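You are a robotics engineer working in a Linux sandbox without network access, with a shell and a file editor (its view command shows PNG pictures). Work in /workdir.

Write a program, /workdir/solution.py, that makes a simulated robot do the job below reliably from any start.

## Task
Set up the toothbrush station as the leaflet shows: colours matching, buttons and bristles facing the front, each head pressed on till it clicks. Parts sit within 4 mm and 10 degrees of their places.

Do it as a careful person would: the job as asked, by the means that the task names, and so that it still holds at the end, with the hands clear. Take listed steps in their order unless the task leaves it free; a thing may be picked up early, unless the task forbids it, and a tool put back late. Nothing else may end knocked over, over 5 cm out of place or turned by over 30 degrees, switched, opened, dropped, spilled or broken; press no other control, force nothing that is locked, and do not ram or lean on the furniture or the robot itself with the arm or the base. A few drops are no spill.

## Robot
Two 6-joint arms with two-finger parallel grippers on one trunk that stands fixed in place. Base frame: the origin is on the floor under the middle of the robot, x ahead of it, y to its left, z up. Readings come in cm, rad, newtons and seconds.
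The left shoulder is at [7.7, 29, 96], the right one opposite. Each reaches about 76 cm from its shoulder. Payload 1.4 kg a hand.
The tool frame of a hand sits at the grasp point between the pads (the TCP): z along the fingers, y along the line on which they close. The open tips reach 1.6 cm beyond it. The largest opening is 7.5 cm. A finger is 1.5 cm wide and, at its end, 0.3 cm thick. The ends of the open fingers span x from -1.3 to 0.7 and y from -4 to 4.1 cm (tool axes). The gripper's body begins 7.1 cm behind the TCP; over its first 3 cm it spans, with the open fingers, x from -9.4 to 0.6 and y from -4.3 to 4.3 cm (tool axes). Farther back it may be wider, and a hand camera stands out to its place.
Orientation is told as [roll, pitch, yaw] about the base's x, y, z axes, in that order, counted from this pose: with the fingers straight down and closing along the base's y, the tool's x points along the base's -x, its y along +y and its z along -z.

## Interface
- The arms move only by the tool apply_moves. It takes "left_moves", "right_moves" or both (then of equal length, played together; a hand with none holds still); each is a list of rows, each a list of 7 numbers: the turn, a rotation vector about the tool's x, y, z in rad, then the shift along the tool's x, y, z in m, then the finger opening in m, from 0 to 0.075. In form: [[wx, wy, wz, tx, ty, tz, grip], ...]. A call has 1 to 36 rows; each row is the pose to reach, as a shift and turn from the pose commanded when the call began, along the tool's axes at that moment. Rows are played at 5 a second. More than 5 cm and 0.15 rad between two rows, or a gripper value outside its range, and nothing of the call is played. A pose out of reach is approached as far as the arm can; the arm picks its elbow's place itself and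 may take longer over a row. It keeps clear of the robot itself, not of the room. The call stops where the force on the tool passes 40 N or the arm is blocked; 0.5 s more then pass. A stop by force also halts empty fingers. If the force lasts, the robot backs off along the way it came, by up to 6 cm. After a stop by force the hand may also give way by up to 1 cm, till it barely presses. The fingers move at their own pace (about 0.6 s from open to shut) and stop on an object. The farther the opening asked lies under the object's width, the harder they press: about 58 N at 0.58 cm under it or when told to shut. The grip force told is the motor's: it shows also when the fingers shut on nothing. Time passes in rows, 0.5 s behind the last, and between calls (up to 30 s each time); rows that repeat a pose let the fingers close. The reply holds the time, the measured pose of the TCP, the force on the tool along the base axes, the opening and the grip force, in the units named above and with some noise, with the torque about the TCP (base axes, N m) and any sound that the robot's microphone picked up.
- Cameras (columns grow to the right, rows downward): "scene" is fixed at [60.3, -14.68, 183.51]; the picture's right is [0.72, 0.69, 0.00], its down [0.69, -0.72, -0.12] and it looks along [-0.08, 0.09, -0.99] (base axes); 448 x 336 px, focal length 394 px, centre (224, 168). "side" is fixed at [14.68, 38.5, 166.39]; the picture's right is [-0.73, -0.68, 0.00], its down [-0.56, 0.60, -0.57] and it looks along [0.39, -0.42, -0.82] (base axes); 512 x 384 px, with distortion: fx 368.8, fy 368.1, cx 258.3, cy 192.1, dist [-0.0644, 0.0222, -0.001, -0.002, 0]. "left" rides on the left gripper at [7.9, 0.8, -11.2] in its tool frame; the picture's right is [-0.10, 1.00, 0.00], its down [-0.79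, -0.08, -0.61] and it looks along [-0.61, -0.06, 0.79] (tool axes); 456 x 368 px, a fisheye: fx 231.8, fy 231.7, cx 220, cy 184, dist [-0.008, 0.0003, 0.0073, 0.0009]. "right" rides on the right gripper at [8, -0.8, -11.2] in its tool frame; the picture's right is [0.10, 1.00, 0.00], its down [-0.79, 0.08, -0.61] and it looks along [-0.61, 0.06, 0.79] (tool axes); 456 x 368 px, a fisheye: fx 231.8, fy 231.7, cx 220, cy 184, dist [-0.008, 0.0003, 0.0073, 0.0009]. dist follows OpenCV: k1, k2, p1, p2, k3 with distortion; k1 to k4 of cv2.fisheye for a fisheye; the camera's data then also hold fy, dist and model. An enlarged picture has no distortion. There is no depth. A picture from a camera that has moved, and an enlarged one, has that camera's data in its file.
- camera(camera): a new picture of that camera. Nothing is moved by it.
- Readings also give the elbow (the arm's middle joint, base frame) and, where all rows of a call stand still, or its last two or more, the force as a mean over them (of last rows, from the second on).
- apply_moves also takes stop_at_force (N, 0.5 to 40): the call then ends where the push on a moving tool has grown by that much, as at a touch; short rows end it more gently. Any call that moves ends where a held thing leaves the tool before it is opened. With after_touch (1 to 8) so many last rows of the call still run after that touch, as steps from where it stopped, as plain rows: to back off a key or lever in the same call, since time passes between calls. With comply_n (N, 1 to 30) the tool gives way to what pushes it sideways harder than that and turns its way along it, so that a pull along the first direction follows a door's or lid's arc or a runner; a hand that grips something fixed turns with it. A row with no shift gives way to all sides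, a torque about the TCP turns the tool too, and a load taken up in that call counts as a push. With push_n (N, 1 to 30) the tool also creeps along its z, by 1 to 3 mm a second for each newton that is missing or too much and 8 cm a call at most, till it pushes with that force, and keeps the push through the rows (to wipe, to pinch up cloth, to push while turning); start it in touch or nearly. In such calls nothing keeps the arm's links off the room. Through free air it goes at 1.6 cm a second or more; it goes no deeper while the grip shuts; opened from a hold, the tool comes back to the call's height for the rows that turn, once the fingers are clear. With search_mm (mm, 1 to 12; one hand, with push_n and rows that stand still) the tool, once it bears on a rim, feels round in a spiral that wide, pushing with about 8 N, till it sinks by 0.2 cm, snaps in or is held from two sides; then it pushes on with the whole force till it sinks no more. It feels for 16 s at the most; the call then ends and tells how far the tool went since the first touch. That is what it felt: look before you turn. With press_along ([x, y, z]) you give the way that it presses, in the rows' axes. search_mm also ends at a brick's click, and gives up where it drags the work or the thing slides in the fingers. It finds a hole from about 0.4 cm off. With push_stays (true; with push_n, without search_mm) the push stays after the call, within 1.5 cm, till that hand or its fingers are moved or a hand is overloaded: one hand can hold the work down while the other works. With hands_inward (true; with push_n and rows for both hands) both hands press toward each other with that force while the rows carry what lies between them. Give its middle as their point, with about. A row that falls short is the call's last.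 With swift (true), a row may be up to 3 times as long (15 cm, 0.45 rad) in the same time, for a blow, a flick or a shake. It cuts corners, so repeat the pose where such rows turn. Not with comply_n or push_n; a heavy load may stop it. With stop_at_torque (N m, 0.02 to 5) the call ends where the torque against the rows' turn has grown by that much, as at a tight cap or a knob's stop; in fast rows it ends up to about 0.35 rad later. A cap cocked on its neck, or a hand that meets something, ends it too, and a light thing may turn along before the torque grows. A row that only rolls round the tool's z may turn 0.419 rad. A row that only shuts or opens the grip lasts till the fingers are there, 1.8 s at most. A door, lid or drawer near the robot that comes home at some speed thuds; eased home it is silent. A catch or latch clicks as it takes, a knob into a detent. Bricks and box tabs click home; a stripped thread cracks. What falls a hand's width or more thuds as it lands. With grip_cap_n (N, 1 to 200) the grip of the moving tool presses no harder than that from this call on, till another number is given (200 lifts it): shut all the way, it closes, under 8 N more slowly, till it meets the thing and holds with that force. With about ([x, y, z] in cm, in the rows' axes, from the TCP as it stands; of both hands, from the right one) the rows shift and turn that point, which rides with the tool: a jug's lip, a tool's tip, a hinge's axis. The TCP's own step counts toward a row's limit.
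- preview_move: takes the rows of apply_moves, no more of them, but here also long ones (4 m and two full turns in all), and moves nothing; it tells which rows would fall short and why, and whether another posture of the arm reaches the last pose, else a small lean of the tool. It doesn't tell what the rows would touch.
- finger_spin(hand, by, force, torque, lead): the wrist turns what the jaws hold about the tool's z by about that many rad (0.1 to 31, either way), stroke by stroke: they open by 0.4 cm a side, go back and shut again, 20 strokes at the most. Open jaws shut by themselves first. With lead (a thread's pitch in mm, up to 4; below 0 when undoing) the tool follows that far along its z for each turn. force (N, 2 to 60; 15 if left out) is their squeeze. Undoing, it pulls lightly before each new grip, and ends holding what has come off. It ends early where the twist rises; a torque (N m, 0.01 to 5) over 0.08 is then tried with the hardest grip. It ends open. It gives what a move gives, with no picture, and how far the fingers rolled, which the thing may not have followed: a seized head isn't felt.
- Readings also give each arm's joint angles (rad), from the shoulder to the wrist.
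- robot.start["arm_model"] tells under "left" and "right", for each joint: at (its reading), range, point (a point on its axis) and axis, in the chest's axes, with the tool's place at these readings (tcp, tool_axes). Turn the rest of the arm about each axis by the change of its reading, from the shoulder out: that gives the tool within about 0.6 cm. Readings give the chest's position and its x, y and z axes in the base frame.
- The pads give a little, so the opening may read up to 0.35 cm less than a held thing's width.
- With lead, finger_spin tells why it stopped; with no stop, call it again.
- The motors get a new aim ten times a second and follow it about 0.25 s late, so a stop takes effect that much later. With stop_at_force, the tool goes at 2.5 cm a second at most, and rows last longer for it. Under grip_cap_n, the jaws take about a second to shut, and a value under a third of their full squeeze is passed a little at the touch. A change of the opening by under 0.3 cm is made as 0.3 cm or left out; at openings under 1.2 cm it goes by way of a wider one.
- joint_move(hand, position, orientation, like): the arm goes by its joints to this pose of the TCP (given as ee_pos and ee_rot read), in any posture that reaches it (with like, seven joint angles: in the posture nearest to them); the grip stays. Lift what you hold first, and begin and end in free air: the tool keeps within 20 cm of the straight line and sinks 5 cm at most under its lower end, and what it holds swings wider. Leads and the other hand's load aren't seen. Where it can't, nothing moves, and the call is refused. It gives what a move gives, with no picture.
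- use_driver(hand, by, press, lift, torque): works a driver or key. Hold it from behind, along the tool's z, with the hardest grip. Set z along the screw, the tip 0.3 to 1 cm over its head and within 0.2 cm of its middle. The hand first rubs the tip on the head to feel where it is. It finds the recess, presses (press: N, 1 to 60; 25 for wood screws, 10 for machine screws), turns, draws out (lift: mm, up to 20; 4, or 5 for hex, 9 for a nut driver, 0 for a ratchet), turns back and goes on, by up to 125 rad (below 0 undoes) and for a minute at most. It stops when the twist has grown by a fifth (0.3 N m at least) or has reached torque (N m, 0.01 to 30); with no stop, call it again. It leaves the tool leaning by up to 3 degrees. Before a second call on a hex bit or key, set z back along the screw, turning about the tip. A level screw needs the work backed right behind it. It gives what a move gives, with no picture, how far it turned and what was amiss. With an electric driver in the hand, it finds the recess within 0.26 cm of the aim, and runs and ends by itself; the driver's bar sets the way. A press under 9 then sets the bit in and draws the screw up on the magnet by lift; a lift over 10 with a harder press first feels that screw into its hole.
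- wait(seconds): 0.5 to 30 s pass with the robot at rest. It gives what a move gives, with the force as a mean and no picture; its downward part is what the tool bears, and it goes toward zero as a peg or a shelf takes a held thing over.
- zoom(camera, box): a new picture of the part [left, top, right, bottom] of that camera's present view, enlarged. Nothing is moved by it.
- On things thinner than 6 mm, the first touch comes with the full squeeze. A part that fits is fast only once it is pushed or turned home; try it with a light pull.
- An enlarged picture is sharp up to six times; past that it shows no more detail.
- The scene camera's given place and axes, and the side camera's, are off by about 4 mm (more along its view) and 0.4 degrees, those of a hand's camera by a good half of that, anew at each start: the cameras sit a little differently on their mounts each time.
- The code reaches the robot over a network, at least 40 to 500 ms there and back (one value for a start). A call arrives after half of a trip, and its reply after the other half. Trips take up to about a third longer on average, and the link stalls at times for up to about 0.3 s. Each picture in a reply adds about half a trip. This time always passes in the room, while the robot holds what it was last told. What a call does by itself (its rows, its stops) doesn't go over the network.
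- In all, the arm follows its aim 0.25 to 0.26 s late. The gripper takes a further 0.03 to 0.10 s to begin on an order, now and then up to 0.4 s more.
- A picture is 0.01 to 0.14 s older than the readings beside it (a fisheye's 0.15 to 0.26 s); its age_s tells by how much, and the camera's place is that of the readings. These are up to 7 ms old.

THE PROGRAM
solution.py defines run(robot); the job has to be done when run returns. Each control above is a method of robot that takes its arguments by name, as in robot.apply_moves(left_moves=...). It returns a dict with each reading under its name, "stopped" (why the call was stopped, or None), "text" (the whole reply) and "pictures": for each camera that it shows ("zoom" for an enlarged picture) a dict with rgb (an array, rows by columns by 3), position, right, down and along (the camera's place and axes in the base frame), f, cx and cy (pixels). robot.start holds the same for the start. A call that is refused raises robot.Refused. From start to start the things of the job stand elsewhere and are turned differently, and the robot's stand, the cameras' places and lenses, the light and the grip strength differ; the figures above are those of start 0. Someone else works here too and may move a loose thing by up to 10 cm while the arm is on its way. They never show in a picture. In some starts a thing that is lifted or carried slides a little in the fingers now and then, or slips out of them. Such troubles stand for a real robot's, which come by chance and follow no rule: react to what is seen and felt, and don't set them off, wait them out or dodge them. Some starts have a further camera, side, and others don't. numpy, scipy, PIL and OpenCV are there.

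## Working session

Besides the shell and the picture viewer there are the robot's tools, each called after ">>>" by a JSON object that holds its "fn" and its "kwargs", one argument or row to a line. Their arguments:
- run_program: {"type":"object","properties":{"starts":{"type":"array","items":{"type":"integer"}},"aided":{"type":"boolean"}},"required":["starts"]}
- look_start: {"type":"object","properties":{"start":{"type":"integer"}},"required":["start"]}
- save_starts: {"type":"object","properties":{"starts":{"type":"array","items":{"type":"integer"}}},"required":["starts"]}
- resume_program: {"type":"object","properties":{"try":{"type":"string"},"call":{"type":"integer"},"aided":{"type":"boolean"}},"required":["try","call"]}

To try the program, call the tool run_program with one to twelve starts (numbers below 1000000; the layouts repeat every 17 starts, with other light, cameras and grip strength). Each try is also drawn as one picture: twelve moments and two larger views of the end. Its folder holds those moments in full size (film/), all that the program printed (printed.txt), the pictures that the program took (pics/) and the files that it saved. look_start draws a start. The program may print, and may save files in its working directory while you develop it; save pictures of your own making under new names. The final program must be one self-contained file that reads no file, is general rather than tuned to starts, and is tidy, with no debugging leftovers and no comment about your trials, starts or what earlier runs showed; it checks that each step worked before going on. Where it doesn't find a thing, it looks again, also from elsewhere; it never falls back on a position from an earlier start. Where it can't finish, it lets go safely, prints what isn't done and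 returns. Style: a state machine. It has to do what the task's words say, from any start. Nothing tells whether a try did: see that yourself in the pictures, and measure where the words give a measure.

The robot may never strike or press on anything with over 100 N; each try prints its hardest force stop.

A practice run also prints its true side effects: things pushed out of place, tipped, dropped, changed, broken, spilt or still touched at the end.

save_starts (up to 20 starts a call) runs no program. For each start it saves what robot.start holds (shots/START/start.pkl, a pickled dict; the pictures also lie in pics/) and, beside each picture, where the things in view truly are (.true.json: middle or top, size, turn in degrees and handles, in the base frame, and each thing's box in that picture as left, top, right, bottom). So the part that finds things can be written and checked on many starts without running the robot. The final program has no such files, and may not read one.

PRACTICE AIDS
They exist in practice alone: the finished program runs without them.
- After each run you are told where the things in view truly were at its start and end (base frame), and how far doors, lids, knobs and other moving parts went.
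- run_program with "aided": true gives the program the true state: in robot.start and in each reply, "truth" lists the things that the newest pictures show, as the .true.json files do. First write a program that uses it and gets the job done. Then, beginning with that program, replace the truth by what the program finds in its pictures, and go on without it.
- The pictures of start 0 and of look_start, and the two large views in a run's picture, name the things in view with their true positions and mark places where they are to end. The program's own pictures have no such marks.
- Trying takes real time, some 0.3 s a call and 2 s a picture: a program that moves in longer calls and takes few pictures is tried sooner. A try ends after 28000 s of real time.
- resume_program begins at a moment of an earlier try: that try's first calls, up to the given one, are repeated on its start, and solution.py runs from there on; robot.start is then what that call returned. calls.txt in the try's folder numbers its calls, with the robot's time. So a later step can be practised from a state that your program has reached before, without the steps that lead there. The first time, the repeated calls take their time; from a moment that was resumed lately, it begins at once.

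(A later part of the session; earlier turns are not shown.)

```bash
cd /workdir && wc -l src/*.py && cat src/p1*.py src/p2*.py src/p3*.py
```

```text
   170 src/p1_math.py
   290 src/p2_shapes.py
   153 src/p3_picture.py
   213 src/p4_arm.py
   312 src/p5_world.py
   295 src/p6_plan.py
   174 src/p7_rig.py
   290 src/p8_scout.py
   159 src/p9_skills.py
   364 src/pa_task.py
  2420 total
import enum
import functools
import itertools

import cv2
import numpy as np
from scipy import ndimage
from scipy.spatial.transform import Rotation

EX, EY, EZ = np.eye(3)
FINGERS_DOWN = np.diag([-1.0, 1.0, -1.0])
SKEWS = np.cross(np.eye(3), np.eye(3)[:, None]).reshape(3, 9)


# ------------------------------------------------------------------ geometry
# Lengths are in cm. Vectors, rotations and poses may come singly or in arrays.

def dot(a, b):
    return (a * b).sum(-1)


def norm(v):
    return np.sqrt(dot(v, v))


def unit(v):
    v = np.asarray(v, float)
    return v / np.maximum(norm(v), 1e-12)[..., None]


def cross(a, b):
    return a[..., [1, 2, 0]] * b[..., [2, 0, 1]] - a[..., [2, 0, 1]] * b[..., [1, 2, 0]]


def along(amount, direction):
    return np.asarray(amount, float)[..., None] * direction


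def square_to(v, axis):
    return v - along(dot(v, axis), axis)


def ramp(x, low, high):
    return np.clip((x - low) / (high - low), 0, 1)


def wrapped(degrees):
    return (degrees + 180) % 360 - 180


def heading(v):
    return np.degrees(np.arctan2(v[..., 1], v[..., 0]))


def angle_between(a, b):
    return np.degrees(np.arccos(np.clip(dot(unit(a), unit(b)), -1, 1)))


def angle_about(axis, a, b):
    """The angle (rad) of the turn about an axis that lines a up with b."""
    return np.arctan2(dot(cross(a, b), axis), dot(square_to(a, axis), b))


def skew(v):
    return (v @ SKEWS).reshape(v.shape[:-1] + (3, 3))


def turn(w):
    """The rotation matrix of a rotation vector."""
    angle, k = np.maximum(norm(w), 1e-9)[..., None, None], skew(w)
    return np.eye(3) + np.sin(angle) / angle * k + 2 * (np.sin(angle / 2) / angle) ** 2 * k @ k


def turn_of(R):
    """The rotation vector of a rotation matrix."""
    return Rotation.from_matrix(R).as_rotvec()


def turned(R, v):
    return (R @ v[..., None])[..., 0]


def yawed(degrees):
    return turn(along(np.radians(degrees), EZ))


def swing(a, b):
    """The least rotation that takes direction a to direction b."""
    axis = cross(a, b + 1e-9 * np.array([0.8, 0.5, 0.3]))
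    return turn(along(np.radians(angle_between(a, b)), unit(axis)))


def aim(pitch, yaw=0.0):
    """A tool orientation: fingers down, tipped forward by pitch, then turned by yaw."""
    return yawed(yaw) @ turn(along(np.radians(pitch), -EY)) @ FINGERS_DOWN


def combinations(*lists):
    return [a.ravel() for a in np.meshgrid(*lists, indexing="ij")]


def star(centre, radius):
    return centre + radius * np.vstack([np.eye(3), -np.eye(3)])


class Pose:
    """A rigid placement: position p and axes R."""

    def __init__(self, p=(0, 0, 0), R=np.eye(3)):
        self.p, self.R = np.array(p, float), R
        if self.p.shape[:-1] != R.shape[:-2]:
            self.p, self.R = self.p + 0 * R[..., 0], R + 0 * self.p[..., None]

    def __matmul__(self, other):
        return Pose(self.p + turned(self.R, other.p), self.R @ other.R)

    def __getitem__(self, index):
        return Pose(self.p[index], self.R[index])

    @property
    def axis(self):
        return self.R[..., 2]

    def inverse(self):
        back = np.swapaxes(self.R, -1, -2)
        return Pose(-turned(back, self.p), back)

    def out(self, points):
        """Points given in this pose's axes, in outer axes (for an array of poses: for each)."""
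        moved = np.asarray(points, float) @ np.swapaxes(self.R, -1, -2)
        return moved + (self.p[..., None, :] if moved.ndim > self.p.ndim > 1 else self.p)

    def into(self, points):
        return (np.asarray(points, float) - self.p) @ self.R

    def shifted(self, d):
        return Pose(self.p + d, self.R)

    def nudged(self, twist):
        return Pose(self.p + twist[..., :3], turn(twist[..., 3:]) @ self.R)

    def to(self, other):
        """The shift and the turn, in outer axes, that lead to another pose."""
        return np.concatenate([other.p - self.p, turn_of(other.R @ self.inverse().R)], -1)

    @staticmethod
    def join(poses):
        return Pose(np.concatenate([x.p.reshape(-1, 3) for x in poses]),
                    np.concatenate([x.R.reshape(-1, 3, 3) for x in poses]))


def lever(origin, point, axes=np.eye(3)):
    """Maps a twist about origin, given along axes, to the twist about point."""
    found = np.zeros((6, 6))
    found[:3, :3] = found[3:, 3:] = axes
    found[:3, 3:] = -skew(point - origin) @ axes
    return found


def between(corners, step):
    """Postures on the straight lines through corners, at most step (rad) apart."""
    legs = [np.linspace(a, b, int(abs(b - a).max() / step) + 2)[1:] for a, b in zip(corners, corners[1:])]
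    return np.vstack([corners[0]] + legs)


def line(a, b, step):
    """Poses from just after a up to b, at most step (cm) apart."""
    twist = a.to(b)
    count = int(max(norm(twist[:3]), 20 * norm(twist[3:])) / step) + 1
    return a.nudged(along(np.arange(1, count + 1) / count, twist))

# -------------------------------------------------------------------- shapes

class Edges:
    """Points on edges: place, tangent, outward direction and the colour inside."""

    def __init__(self, place, tangent, outward, colour):
        self.place = np.reshape(place, (-1, 3))
        self.tangent = np.broadcast_to(tangent, self.place.shape)
        self.outward = np.broadcast_to(outward, self.place.shape)
        self.colour = np.broadcast_to(np.asarray(colour, "U8"), len(self.place))

    def __getitem__(self, keep):
        return Edges(self.place[keep], self.tangent[keep], self.outward[keep], self.colour[keep])

    def __len__(self):
        return len(self.place)

    def placed(self, pose):
        return Edges(pose.out(self.place), self.tangent @ pose.R.T, self.outward @ pose.R.T,
                     self.colour)

    @staticmethod
    def join(parts):
        parts = list(parts) or [Edges(np.zeros((0, 3)), EX, EY, "")]
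        return Edges(*(np.concatenate([getattr(e, key) for e in parts])
                       for key in ("place", "tangent", "outward", "colour")))


def spaced(length, step, least=1):
    n = max(least, int(round(length / step)))
    return (np.arange(n) + 0.5) / n


def straight_edge(a, b, outward, colour, step):
    a, b = np.array(a, float), np.array(b, float)
    return Edges(a + spaced(norm(b - a), step)[:, None] * (b - a), unit(b - a), outward, colour)


def round_about(radius, step):
    a = 2 * np.pi * spaced(2 * np.pi * radius, step, 10)
    return np.c_[np.cos(a), np.sin(a), 0 * a], np.c_[-np.sin(a), np.cos(a), 0 * a]


def from_above(points, eye):
    return unit(eye - points)[:, 2] > 0.13


class Lathe:
    """A body of revolution about its z axis. Rows are (z, radius, colour up to the next row).
    plain(points, eye) tells where its outline can be relied on."""

    def __init__(self, rows, pose=None, solid=True, plain=None):
        self.z, self.r = np.array([row[:2] for row in rows], float).T
        self.colours = [row[2] for row in rows[:-1]]
        self.pose, self.solid, self.plain = pose or Pose(), solid, plain
        self.normals = unit(np.c_[np.diff(self.z), -np.diff(self.r)])
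        self.centre = self.pose.out((self.z[0] + self.z[-1]) / 2 * EZ)
        self.size = np.hypot(np.ptp(self.z) / 2, self.r.max())
        self.corners = self.pose.out(np.transpose(combinations(
            *[(-self.r.max(), self.r.max())] * 2, self.z[[0, -1]])))

    def radius_at(self, z):
        return np.interp(z, self.z + 1e-6 * np.arange(len(self.z)), self.r, left=0, right=0)

    def edges(self, eye, step):
        eye = self.pose.into(eye)
        found = Edges.join(self.flanks(eye, step) + self.rims(eye, step))
        return (found[self.plain(found.place, eye)] if self.plain else found).placed(self.pose)

    def flanks(self, eye, step):
        found = []
        for i, colour in enumerate(self.colours):
            across, up = self.normals[i]
            if colour is None or self.z[i + 1] - self.z[i] < 0.25:
                continue
            cos = (self.r[i] - up / across * (eye[2] - self.z[i])) / max(norm(eye[:2]), 1e-6)
            for side in (-1, 1) if abs(cos) < 0.98 else ():
                a = np.arctan2(eye[1], eye[0]) + side * np.arccos(cos)
                e = np.array([np.cos(a), np.sin(a), 0])
                ends = [self.r[k] * e + self.z[k] * EZ for k in (i, i + 1)]
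                found.append(straight_edge(*ends, across * e + up * EZ, colour, step))
        return found

    def rims(self, eye, step):
        found = []
        for i in range(1, len(self.z) - 1):
            e, tangent = round_about(self.r[i], step)
            place = self.r[i] * e + self.z[i] * EZ
            (a0, u0), (a1, u1) = self.normals[i - 1], self.normals[i]
            below, above = a0 * e + u0 * EZ, a1 * e + u1 * EZ
            sees = [((eye - place) * n).sum(1) > 0 for n in (below, above)]
            if a0 * u1 - u0 * a1 > 0:
                for k, colour in enumerate(self.colours[i - 1:i + 1]):
                    if colour:
                        found.append(Edges(place, tangent, below + above, colour)
                                     [sees[k] & ~sees[1 - k]])
        return found

    def hides(self, points, eye, margin):
        """Which points have this body between them and the eye."""
        start = self.pose.into(points)
        way = unit(self.pose.into(eye) - start)
        flat = np.maximum((way[:, :2] ** 2).sum(1), 1e-9)
        nearest = -(start[:, :2] * way[:, :2]).sum(1) / flat
        miss = norm(start[:, :2] + nearest[:, None] * way[:, :2])
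        half = np.sqrt(np.maximum((self.r.max() + margin) ** 2 - miss ** 2, 0) / flat)
        rise = np.where(abs(way[:, 2]) < 1e-6, 1e-6, way[:, 2])
        ends = np.sort((self.z[[0, -1]] - start[:, 2:]) / rise[:, None], axis=1)
        first = np.maximum(np.maximum(nearest - half, ends[:, 0]), 0.05)
        last = np.minimum(np.minimum(nearest + half, ends[:, 1]), norm(eye - points))
        t = first[:, None] + (last - first)[:, None] * np.linspace(0.02, 0.98, 9)
        at = start[:, None] + t[..., None] * way[:, None]
        return (last > first) & (norm(at[..., :2]) < self.radius_at(at[..., 2]) + margin).any(1)

    def skin(self):
        z = np.linspace(self.z[0] + 0.01, self.z[-1] - 0.01, int(np.ptp(self.z) / 1.5) + 2)
        around = round_about(0, 1)[0]
        return self.pose.out(along(self.radius_at(z)[:, None], around) + along(z[:, None], EZ)).reshape(-1, 3)

    def probes(self, colour):
        """Points within its stretches of this colour, and points just outside it."""
        around = round_about(0, 1)[0][::2]
        inner, outer = [], [(self.z[0] - 0.7) * EZ, (self.z[-1] + 0.7) * EZ] * 2
        for low, high, own in zip(self.z, self.z[1:], self.colours):
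            for z in low + spaced(high - low, 1.2) * (high - low) if own == colour and high - low > 0.4 else ():
                around = around @ yawed(36)
                inner += list(0.7 * self.radius_at(z) * around + z * EZ)
                outer += list((self.radius_at(z) + 0.8) * around + z * EZ)
        return self.pose.out(inner), self.pose.out(outer)

    def distance(self, points):
        at = self.pose.into(points)
        z = np.clip(at[..., 2], self.z[0], self.z[-1])
        inner = np.clip(z, self.z[0] + 0.15, self.z[-1] - 0.15)
        radial = norm(at[..., :2]) - self.radius_at(inner)
        beyond = np.maximum(self.z[0] - at[..., 2], at[..., 2] - self.z[-1])
        return (np.hypot(np.maximum(radial, 0), np.maximum(beyond, 0))
                + np.minimum(np.maximum(radial, beyond), 0))


class Block:
    """A box between two corners. It shows its top's edges, or else its outline."""

    def __init__(self, low, high, colour=None, outline=False):
        self.low, self.high = np.array(low, float), np.array(high, float)
        self.colour, self.outline, self.solid = colour, outline, True
        self.centre, self.size = (self.low + self.high) / 2, norm(self.high - self.low) / 2
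        self.corners = np.transpose(combinations(*zip(low, high)))

    def edges(self, eye, step):
        found = []
        for axis in (0, 1) if self.colour else ():
            for side, corner in ((-1, self.low), (1, self.high)):
                a, b = self.low.copy(), self.high.copy()
                a[axis] = b[axis] = corner[axis]
                faces_eye = side * (eye[axis] - corner[axis]) > 0
                a[2] = b[2] = self.low[2] if self.outline and faces_eye else self.high[2]
                found.append(straight_edge(a, b, side * np.eye(3)[axis], self.colour,
                                           step * (3 if self.outline else 1.5)))
        found = Edges.join(found)
        return found[from_above(found.place, eye)]

    def skin(self):
        return self.corners

    def hides(self, points, eye, margin):
        way = eye - points
        way = np.where(abs(way) < 1e-9, 1e-9, way)
        margin = min(margin, -0.05)
        a, b = (self.low - margin - points) / way, (self.high + margin - points) / way
        first, last = np.minimum(a, b).max(1), np.maximum(a, b).min(1)
        return np.minimum(last, 1) > np.maximum(first, 0)

    def distance(self, points):
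        d = np.maximum(self.low - points, points - self.high)
        return norm(np.maximum(d, 0)) + np.minimum(d.max(-1), 0)


class Print:
    """Edges on a surface, given by make(eye, step), which are seen from the side that it faces."""

    solid = False

    def __init__(self, make, facing):
        self.make, self.facing = make, facing

    def edges(self, eye, step):
        found = self.make(eye, step)
        return found[unit(eye - found.place) @ self.facing > 0.35]


def disc_edge(pose, radius, colour, step, inward=False):
    e, tangent = round_about(radius, step)
    return Edges(radius * e, tangent, -e if inward else e, colour).placed(pose)


# The kit's dimensions. A part's origin is the middle of its foot, its z axis points up when
# it stands in its place, and its button or its bristles face its -x. The station's origin is
# the middle of its top, and its front faces its -x.
COLOURS = ("teal", "pink", "yellow")
SOCKETS = [np.array([0.6, y, 0.0]) for y in (10.4, 5.2, 0.0)]
WELLS = {"timer": np.array([0.6, -4.6, 0.0]), "beaker": np.array([0.6, -10.05, 0.0])}
WELL_DEPTH = 2.0
STATION_HEIGHT, BOARD_HEIGHT, BOARD_HALF = 3.0, 1.2, (10, 39)
SHOULDER, COLLAR_TOP, SHAFT_TIP = 13.5, 14.3, 16.3
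LENGTH = {"handle": SHAFT_TIP, "ring": 0.8, "head": 7.34, "timer": 8.6, "beaker": 8.8}
WIDTH = {"handle": 2.6, "ring": 2.09, "head": 1.44, "timer": 2.2, "beaker": 5.6}
FACED = ("handle", "head")
FRONT = swing(EZ, -EX)


def handle_shape(c):
    def panel(eye, step):
        ends = [straight_edge([-1.29, -0.65, z], [-1.29, 0.65, z], inward, c, step)
                for z, inward in ((4.22, EZ), (10.04, -EZ))]
        sides = [straight_edge([x, y, 4.22], [x, y, 10.04], -np.sign(y) * EY, c, step)
                 for y in (-0.65, 0.65) for x in [-1.13 if y * (eye[1] - y) > 0 else -1.32]
                 if np.sign(y) * eye[1] > 0.5 * eye[0]]
        button = disc_edge(Pose([-1.34, 0, 8.82], FRONT), 0.46, "white", step / 2, inward=True)
        return Edges.join(ends + sides + [button])

    def off_panel(points, _):
        return (points[:, 0] > -0.8) | (abs(points[:, 2] - 7.13) > 3.1)
    return [Lathe([(0, 0, c), (0, 1.17, c), (0.13, 1.3, c), (10.6, 1.3, c), (13.4, 1.06, c),
                   (SHOULDER, 0.96, c), (SHOULDER, 0.6, "pale"), (14.2, 0.6, "pale"),
                   (COLLAR_TOP, 0.5, "pale"), (COLLAR_TOP, 0.195, "any"), (SHAFT_TIP, 0.195, "any"),
                   (SHAFT_TIP, 0, None)], plain=off_panel),
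            Print(panel, -EX), Block([-1.45, -0.3, 8.4], [-1.2, 0.3, 9.3])]


def ring_shape(c):
    return [Lathe([(0, 0, c), (0, 0.92, c), (0.12, 1.045, c), (0.68, 1.045, c), (0.8, 0.92, c), (0.8, 0, None)])]


def head_shape(c):
    def tuft(_, step):
        return disc_edge(Pose([-1.1, 0, 6.68], FRONT), 0.4, "tuft", step / 2)
    return [Lathe([(0, 0, c), (0, 0.67, c), (0.05, 0.72, c), (2.2, 0.72, c), (5.0, 0.345, c),
                   (6.3, 0.345, None), (6.3, 0, None)]),
            Lathe([(-0.32, 0, c), (-0.32, 0.51, c), (-0.17, 0.66, c), (0.27, 0.66, None), (0.27, 0.6, c),
                   (1.13, 0.6, None), (1.13, 0, None)], Pose([0, 0, 6.68], FRONT)),
            Print(tuft, -EX)]


def timer_shape(c):
    return [Lathe([(0, 0, "any"), (0, 0.98, c), (0.12, 1.1, c), (1.08, 1.1, c), (1.2, 1.0, None), (7.4, 1.0, c),
                   (7.52, 1.1, c), (8.48, 1.1, c), (8.6, 0.98, "any"), (8.6, 0, None)])]


def beaker_shape(c):
    def mouth(_, step):
        return disc_edge(Pose([0, 0, 8.76]), 2.56, "any", step, inward=True)
    return [Lathe([(0, 0, c), (0, 2.5, c), (0.1, 2.6, c), (8.72, 2.8, c), (8.8, 2.72, c), (8.8, 0, None)]),
            Print(mouth, EZ)]


def station_shape(colours):
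    liners = [Lathe([(0, 0, c), (0, 1.8, c), (0.1, 1.8, c), (0.1, 0, None)], Pose(at), False, from_above)
              for at, c in zip(SOCKETS, colours)]
    return [Block([-4.4, -14, -STATION_HEIGHT], [4.4, 14, 0], "white")] + liners


def board_shape():
    cradles = [Block([x - 0.45, y - 2.2, 0], [x + 0.45, y + 2.2, 2.0])
               for x in (-6.05, 0.3) for y in (21.2, 27.4, 33.6)]
    pegs = [Lathe([(0, 0, None), (0, r, None), (height, r, None), (height, 0, None)], Pose([x, y, 0]))
            for x in (-6, 0, 6) for y, r, height in ((-18.5, 0.8, 0.9), (-25, 0.22, 1.8))]
    return [Block([-10, -39, -BOARD_HEIGHT], [10, 39, 0], "board", outline=True)] + cradles + pegs


def leaflet_shape():
    """The leaflet leans back. Its origin is the middle of its lower edge, and it faces its z."""
    return [Block([0, -21.5, -8], [29.7, 21.5, 0.3])]


def fingers_shape(opening):
    """The outline of the fingers' ends as the hand's own camera sees them, in the tool's axes."""
    corners = np.array([(0.6, 0.68, -1), (0.52, 0.28, 1.6), (0.52, 0, 1.6), (-0.65, 0, 1.6), (-2.67, 0, -1)])
    corners, outward = corners + opening / 2 * EY, (EY, EZ, -EY, -EY)

    def outline(_, step):
        return Edges.join(straight_edge(a * mirror, b * mirror, out * mirror, "dark", step)
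                          for a, b, out in zip(corners, corners[1:], outward) for mirror in ((1, 1, 1), (1, -1, 1)))
    return [Print(outline, -EZ)]


PART_SHAPES = {"handle": handle_shape, "ring": ring_shape, "head": head_shape,
               "timer": timer_shape, "beaker": beaker_shape}
LEAFLET_LEAN = turn(np.radians(-63) * EY)

# ------------------------------------------------------------------ pictures

# hue (degrees), its leeway, and the saturation from which the colour counts at all and fully
HUES = {"teal": (177, 18, 0.17, 0.34), "pink": (343, 16, 0.14, 0.27), "yellow": (47, 10, 0.26, 0.42),
        "purple": (272, 20, 0.20, 0.35), "blue": (208, 13, 0.14, 0.25),
        "tuft": (205, 20, 0.12, 0.30), "wood": (33, 8, 0.18, 0.32)}


def white_balance(rgb):
    """The gains that turn the brightest pale parts of a picture grey."""
    pixels = cv2.blur(np.float32(rgb), (5, 5)).reshape(-1, 3)
    pixels = pixels[(pixels.min(1) > 0.7 * pixels.max(1)) & (pixels.max(1) < 250)]
    if len(pixels) < 500:
        return np.ones(3)
    white = pixels[np.argsort(-pixels.min(1))[:max(len(pixels) // 25, 200)]].mean(0)
    return white.mean() / white


def camera_pose(data):
    axes = np.array([data["right"], data["down"], data["along"]]).T
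    return Pose(data["position"], Rotation.from_matrix(axes).as_matrix())


class Picture:
    """An undistorted picture, with a map of how well each pixel matches each colour."""

    def __init__(self, data, gains=1.0):
        self.f, self.centre = data["f"], np.array([data["cx"], data["cy"]]) - 0.5
        self.eye = camera_pose(data)
        self.rgb = cv2.GaussianBlur(np.float32(data["rgb"] / 255 * gains), (0, 0), 0.7)
        self.light = cv2.GaussianBlur(np.float32(data["rgb"] / 255 * gains) ** 2.2, (0, 0), 0.7)
        self.size = np.array(self.rgb.shape[1::-1])
        self.hue, self.saturation, self.value = cv2.split(cv2.cvtColor(self.rgb, cv2.COLOR_RGB2HSV))
        self.maps = {}
        self.grain = np.median(norm(self.rgb[::4, 1:] - self.rgb[::4, :-1]))

    def edge_distances(self):
        """For each of eight directions: how far each pixel is from an edge that faces that way."""
        smooth = cv2.GaussianBlur(self.rgb, (0, 0), 1.0)
        slopes = np.stack([cv2.Sobel(smooth, cv2.CV_32F, k, 1 - k) for k in (1, 0)], -1)
        dx, dy = np.take_along_axis(slopes, dot(slopes, slopes).argmax(2)[..., None, None], 2)[:, :, 0].T
        least = 1000 * max(0.025, 6 * self.grain)
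        edges = cv2.Canny(np.int16(1000 * dx.T), np.int16(1000 * dy.T), least, 1.6 * least, L2gradient=True)
        facing = np.degrees(2 * np.arctan2(dy.T, dx.T))
        return np.stack([cv2.distanceTransform(np.uint8((edges == 0) | (abs(wrapped(facing - 45 * k)) > 42)),
                                               cv2.DIST_L2, 3) for k in range(8)])

    def edge_distance(self, pixels, normals):
        facing = np.round(heading(normals) / 22.5).astype(int) % 8
        x, y = np.moveaxis(np.int32(np.clip(pixels + 0.5, 0, self.size - 1)), -1, 0)
        return self.edge_distances[facing, y, x]

    def match(self, colour):
        if colour not in self.maps:
            if colour in HUES:
                hue, leeway, low, high = HUES[colour]
                found = (ramp(abs(wrapped(self.hue - hue)), 1.6 * leeway, leeway)
                         * ramp(self.saturation, low, high) * ramp(self.value, 0.05, 0.12))
                if colour in ("yellow", "wood"):
                    yellowish = ramp(self.hue + 22 * self.saturation, 47, 52)
                    found *= yellowish if colour == "yellow" else 1 - yellowish
            elif colour == "board":
                found = 1 - self.match("wood")
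            elif colour == "dark":
                found = ramp(-np.log10(self.value + 0.01), 0.1, 1.1)
            elif colour == "white":
                found = ramp(self.saturation, 0.3, 0.18) * ramp(self.value, 0.2, 1.0) * 1.6
            elif colour == "pale":
                found = 0.8 * ramp(self.saturation * ramp(self.value, 0.1, 0.25), 0.36, 0.18)
            elif colour == "cream":
                warmth = (self.rgb[..., 0] - self.rgb[..., 1]) / (self.value + 0.02)
                found = ramp(self.saturation, 0.26, 0.16) * ramp(warmth, -0.05, -0.02) * ramp(self.value, 0.15, 0.25)
            else:
                found = np.ones_like(self.value)
            self.maps[colour] = np.float32(found)
        return self.maps[colour]

    def project(self, points):
        at = self.eye.into(points)
        return self.f * at[..., :2] / np.maximum(at[..., 2:], 0.5) + self.centre

    def quick_pixels(self, points):
        """As project, for a large float32 array of rows by columns by 3."""
        at = cv2.transform(points, np.c_[self.eye.R.T, -self.eye.p @ self.eye.R])
        return at[..., :2] * (np.float32(self.f) / np.maximum(at[..., 2:], np.float32(0.5))) + np.float32(self.centre)

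    def rays(self, pixels):
        flat = (np.asarray(pixels, float) - self.centre) / self.f
        return unit(np.concatenate([flat, np.ones_like(flat[..., :1])], -1) @ self.eye.R.T)

    def on_level(self, pixels, z):
        way = self.rays(pixels)
        return self.eye.p + way * (z - self.eye.p[2]) / np.minimum(way[..., 2:], -1e-3)

    def shows(self, points, border=4):
        at = self.project(points)
        return ((at > border) & (at < self.size - 1 - border)).all(-1) & (
            self.eye.into(points)[..., 2] > 1)

    @staticmethod
    def sample(image, pixels):
        at = np.float32(pixels)
        return cv2.remap(image, at[..., 0], at[..., 1], cv2.INTER_LINEAR,
                         borderMode=cv2.BORDER_REPLICATE)

    def across(self, edges):
        """For each edge point: its pixel, the unit step outward across the edge in the picture,
        and how many pixels it moves that way for a cm along each axis."""
        at = self.project(edges.place)
        along = unit(self.project(edges.place + 0.01 * edges.tangent) - at)
        normal = np.c_[-along[:, 1], along[:, 0]]
        rate = np.stack([((self.project(edges.place + 0.01 * e) - at) * normal).sum(1) / 0.01
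                         for e in np.eye(3)], 1)
        side = np.where((rate * edges.outward).sum(1) < 0, -1, 1)[:, None]
        return at, normal * side, rate * side

    def find_edges(self, edges, reach):
        """For each edge point: how far outward (px) the edge truly lies, how sharp it is and how
        well its colours fit (both 0 to 1), whether it is too dark or too like its
        background to show, and its rate."""
        at, normal, rate = self.across(edges)
        steps = np.arange(-reach - 5, reach + 3.01, 0.5)
        line = at[:, None] + steps[:, None] * normal[:, None]
        aside = normal[:, None, ::-1] * (1, -1)
        light = sum(self.sample(self.light, line[:, 4:] + k * aside) for k in (-1.2, 0, 1.2)) / 3
        rgb = light ** (1 / 2.2)
        match = np.zeros(line.shape[:2])
        for colour in set(edges.colour):
            match[edges.colour == colour] = self.sample(self.match(colour), line[edges.colour == colour])
        contrast = norm(rgb[:, 7:-5] - rgb[:, 5:-7])
        inside, outside = np.maximum(match[:, 6:-10], 0.7 * match[:, :-16]), match[:, 14:-2]
        glossy = edges.colour == "blue"
        if glossy.any():
            deep = self.sample(self.match("blue"), (at - along(0.9 * norm(rate), normal))[glossy, None])
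            inside[glossy] = np.maximum(inside[glossy], 0.7 * deep)
        fits = ramp(inside - outside, 0, 0.4)
        plain = np.isin(edges.colour, ("pale", "any"))
        fits[plain] = np.maximum(fits[plain], 0.6 * ramp(inside[plain], 0, 0.2))
        steps = steps[10:-6]
        peak = np.zeros(contrast.shape, bool)
        peak[:, 1:-1] = (contrast[:, 1:-1] >= contrast[:, :-2]) & (contrast[:, 1:-1] > contrast[:, 2:])
        score = np.sqrt(contrast) * (0.15 + fits) * peak * (1 - 0.4 * (steps / reach) ** 2)
        i, j = np.arange(len(at)), np.clip(score.argmax(1), 1, len(steps) - 2)
        near = light[i[:, None], j[:, None] + np.arange(2, 11)]
        share = (near * (rgb[i, j + 9] - rgb[i, j + 3])[:, None]).sum(2)
        slope = np.maximum(np.diff(share, axis=1), 1e-9) ** 2
        offset = steps[j] + slope @ np.arange(-1.75, 1.8, 0.5) / slope.sum(1)
        sharp = ramp(contrast[i, j] / max(self.grain, 0.003), 1.5, 4.5) * peak[i, j]
        blended = (match[:, np.abs(np.arange(match.shape[1]) - 2 * reach - 10) <= 5].min(1) > 0.6) & ~plain
        blended |= rgb.max((1, 2)) < 0.17
        return offset, sharp, ramp(fits[i, j], 0.05, 0.35), blended, rate
```

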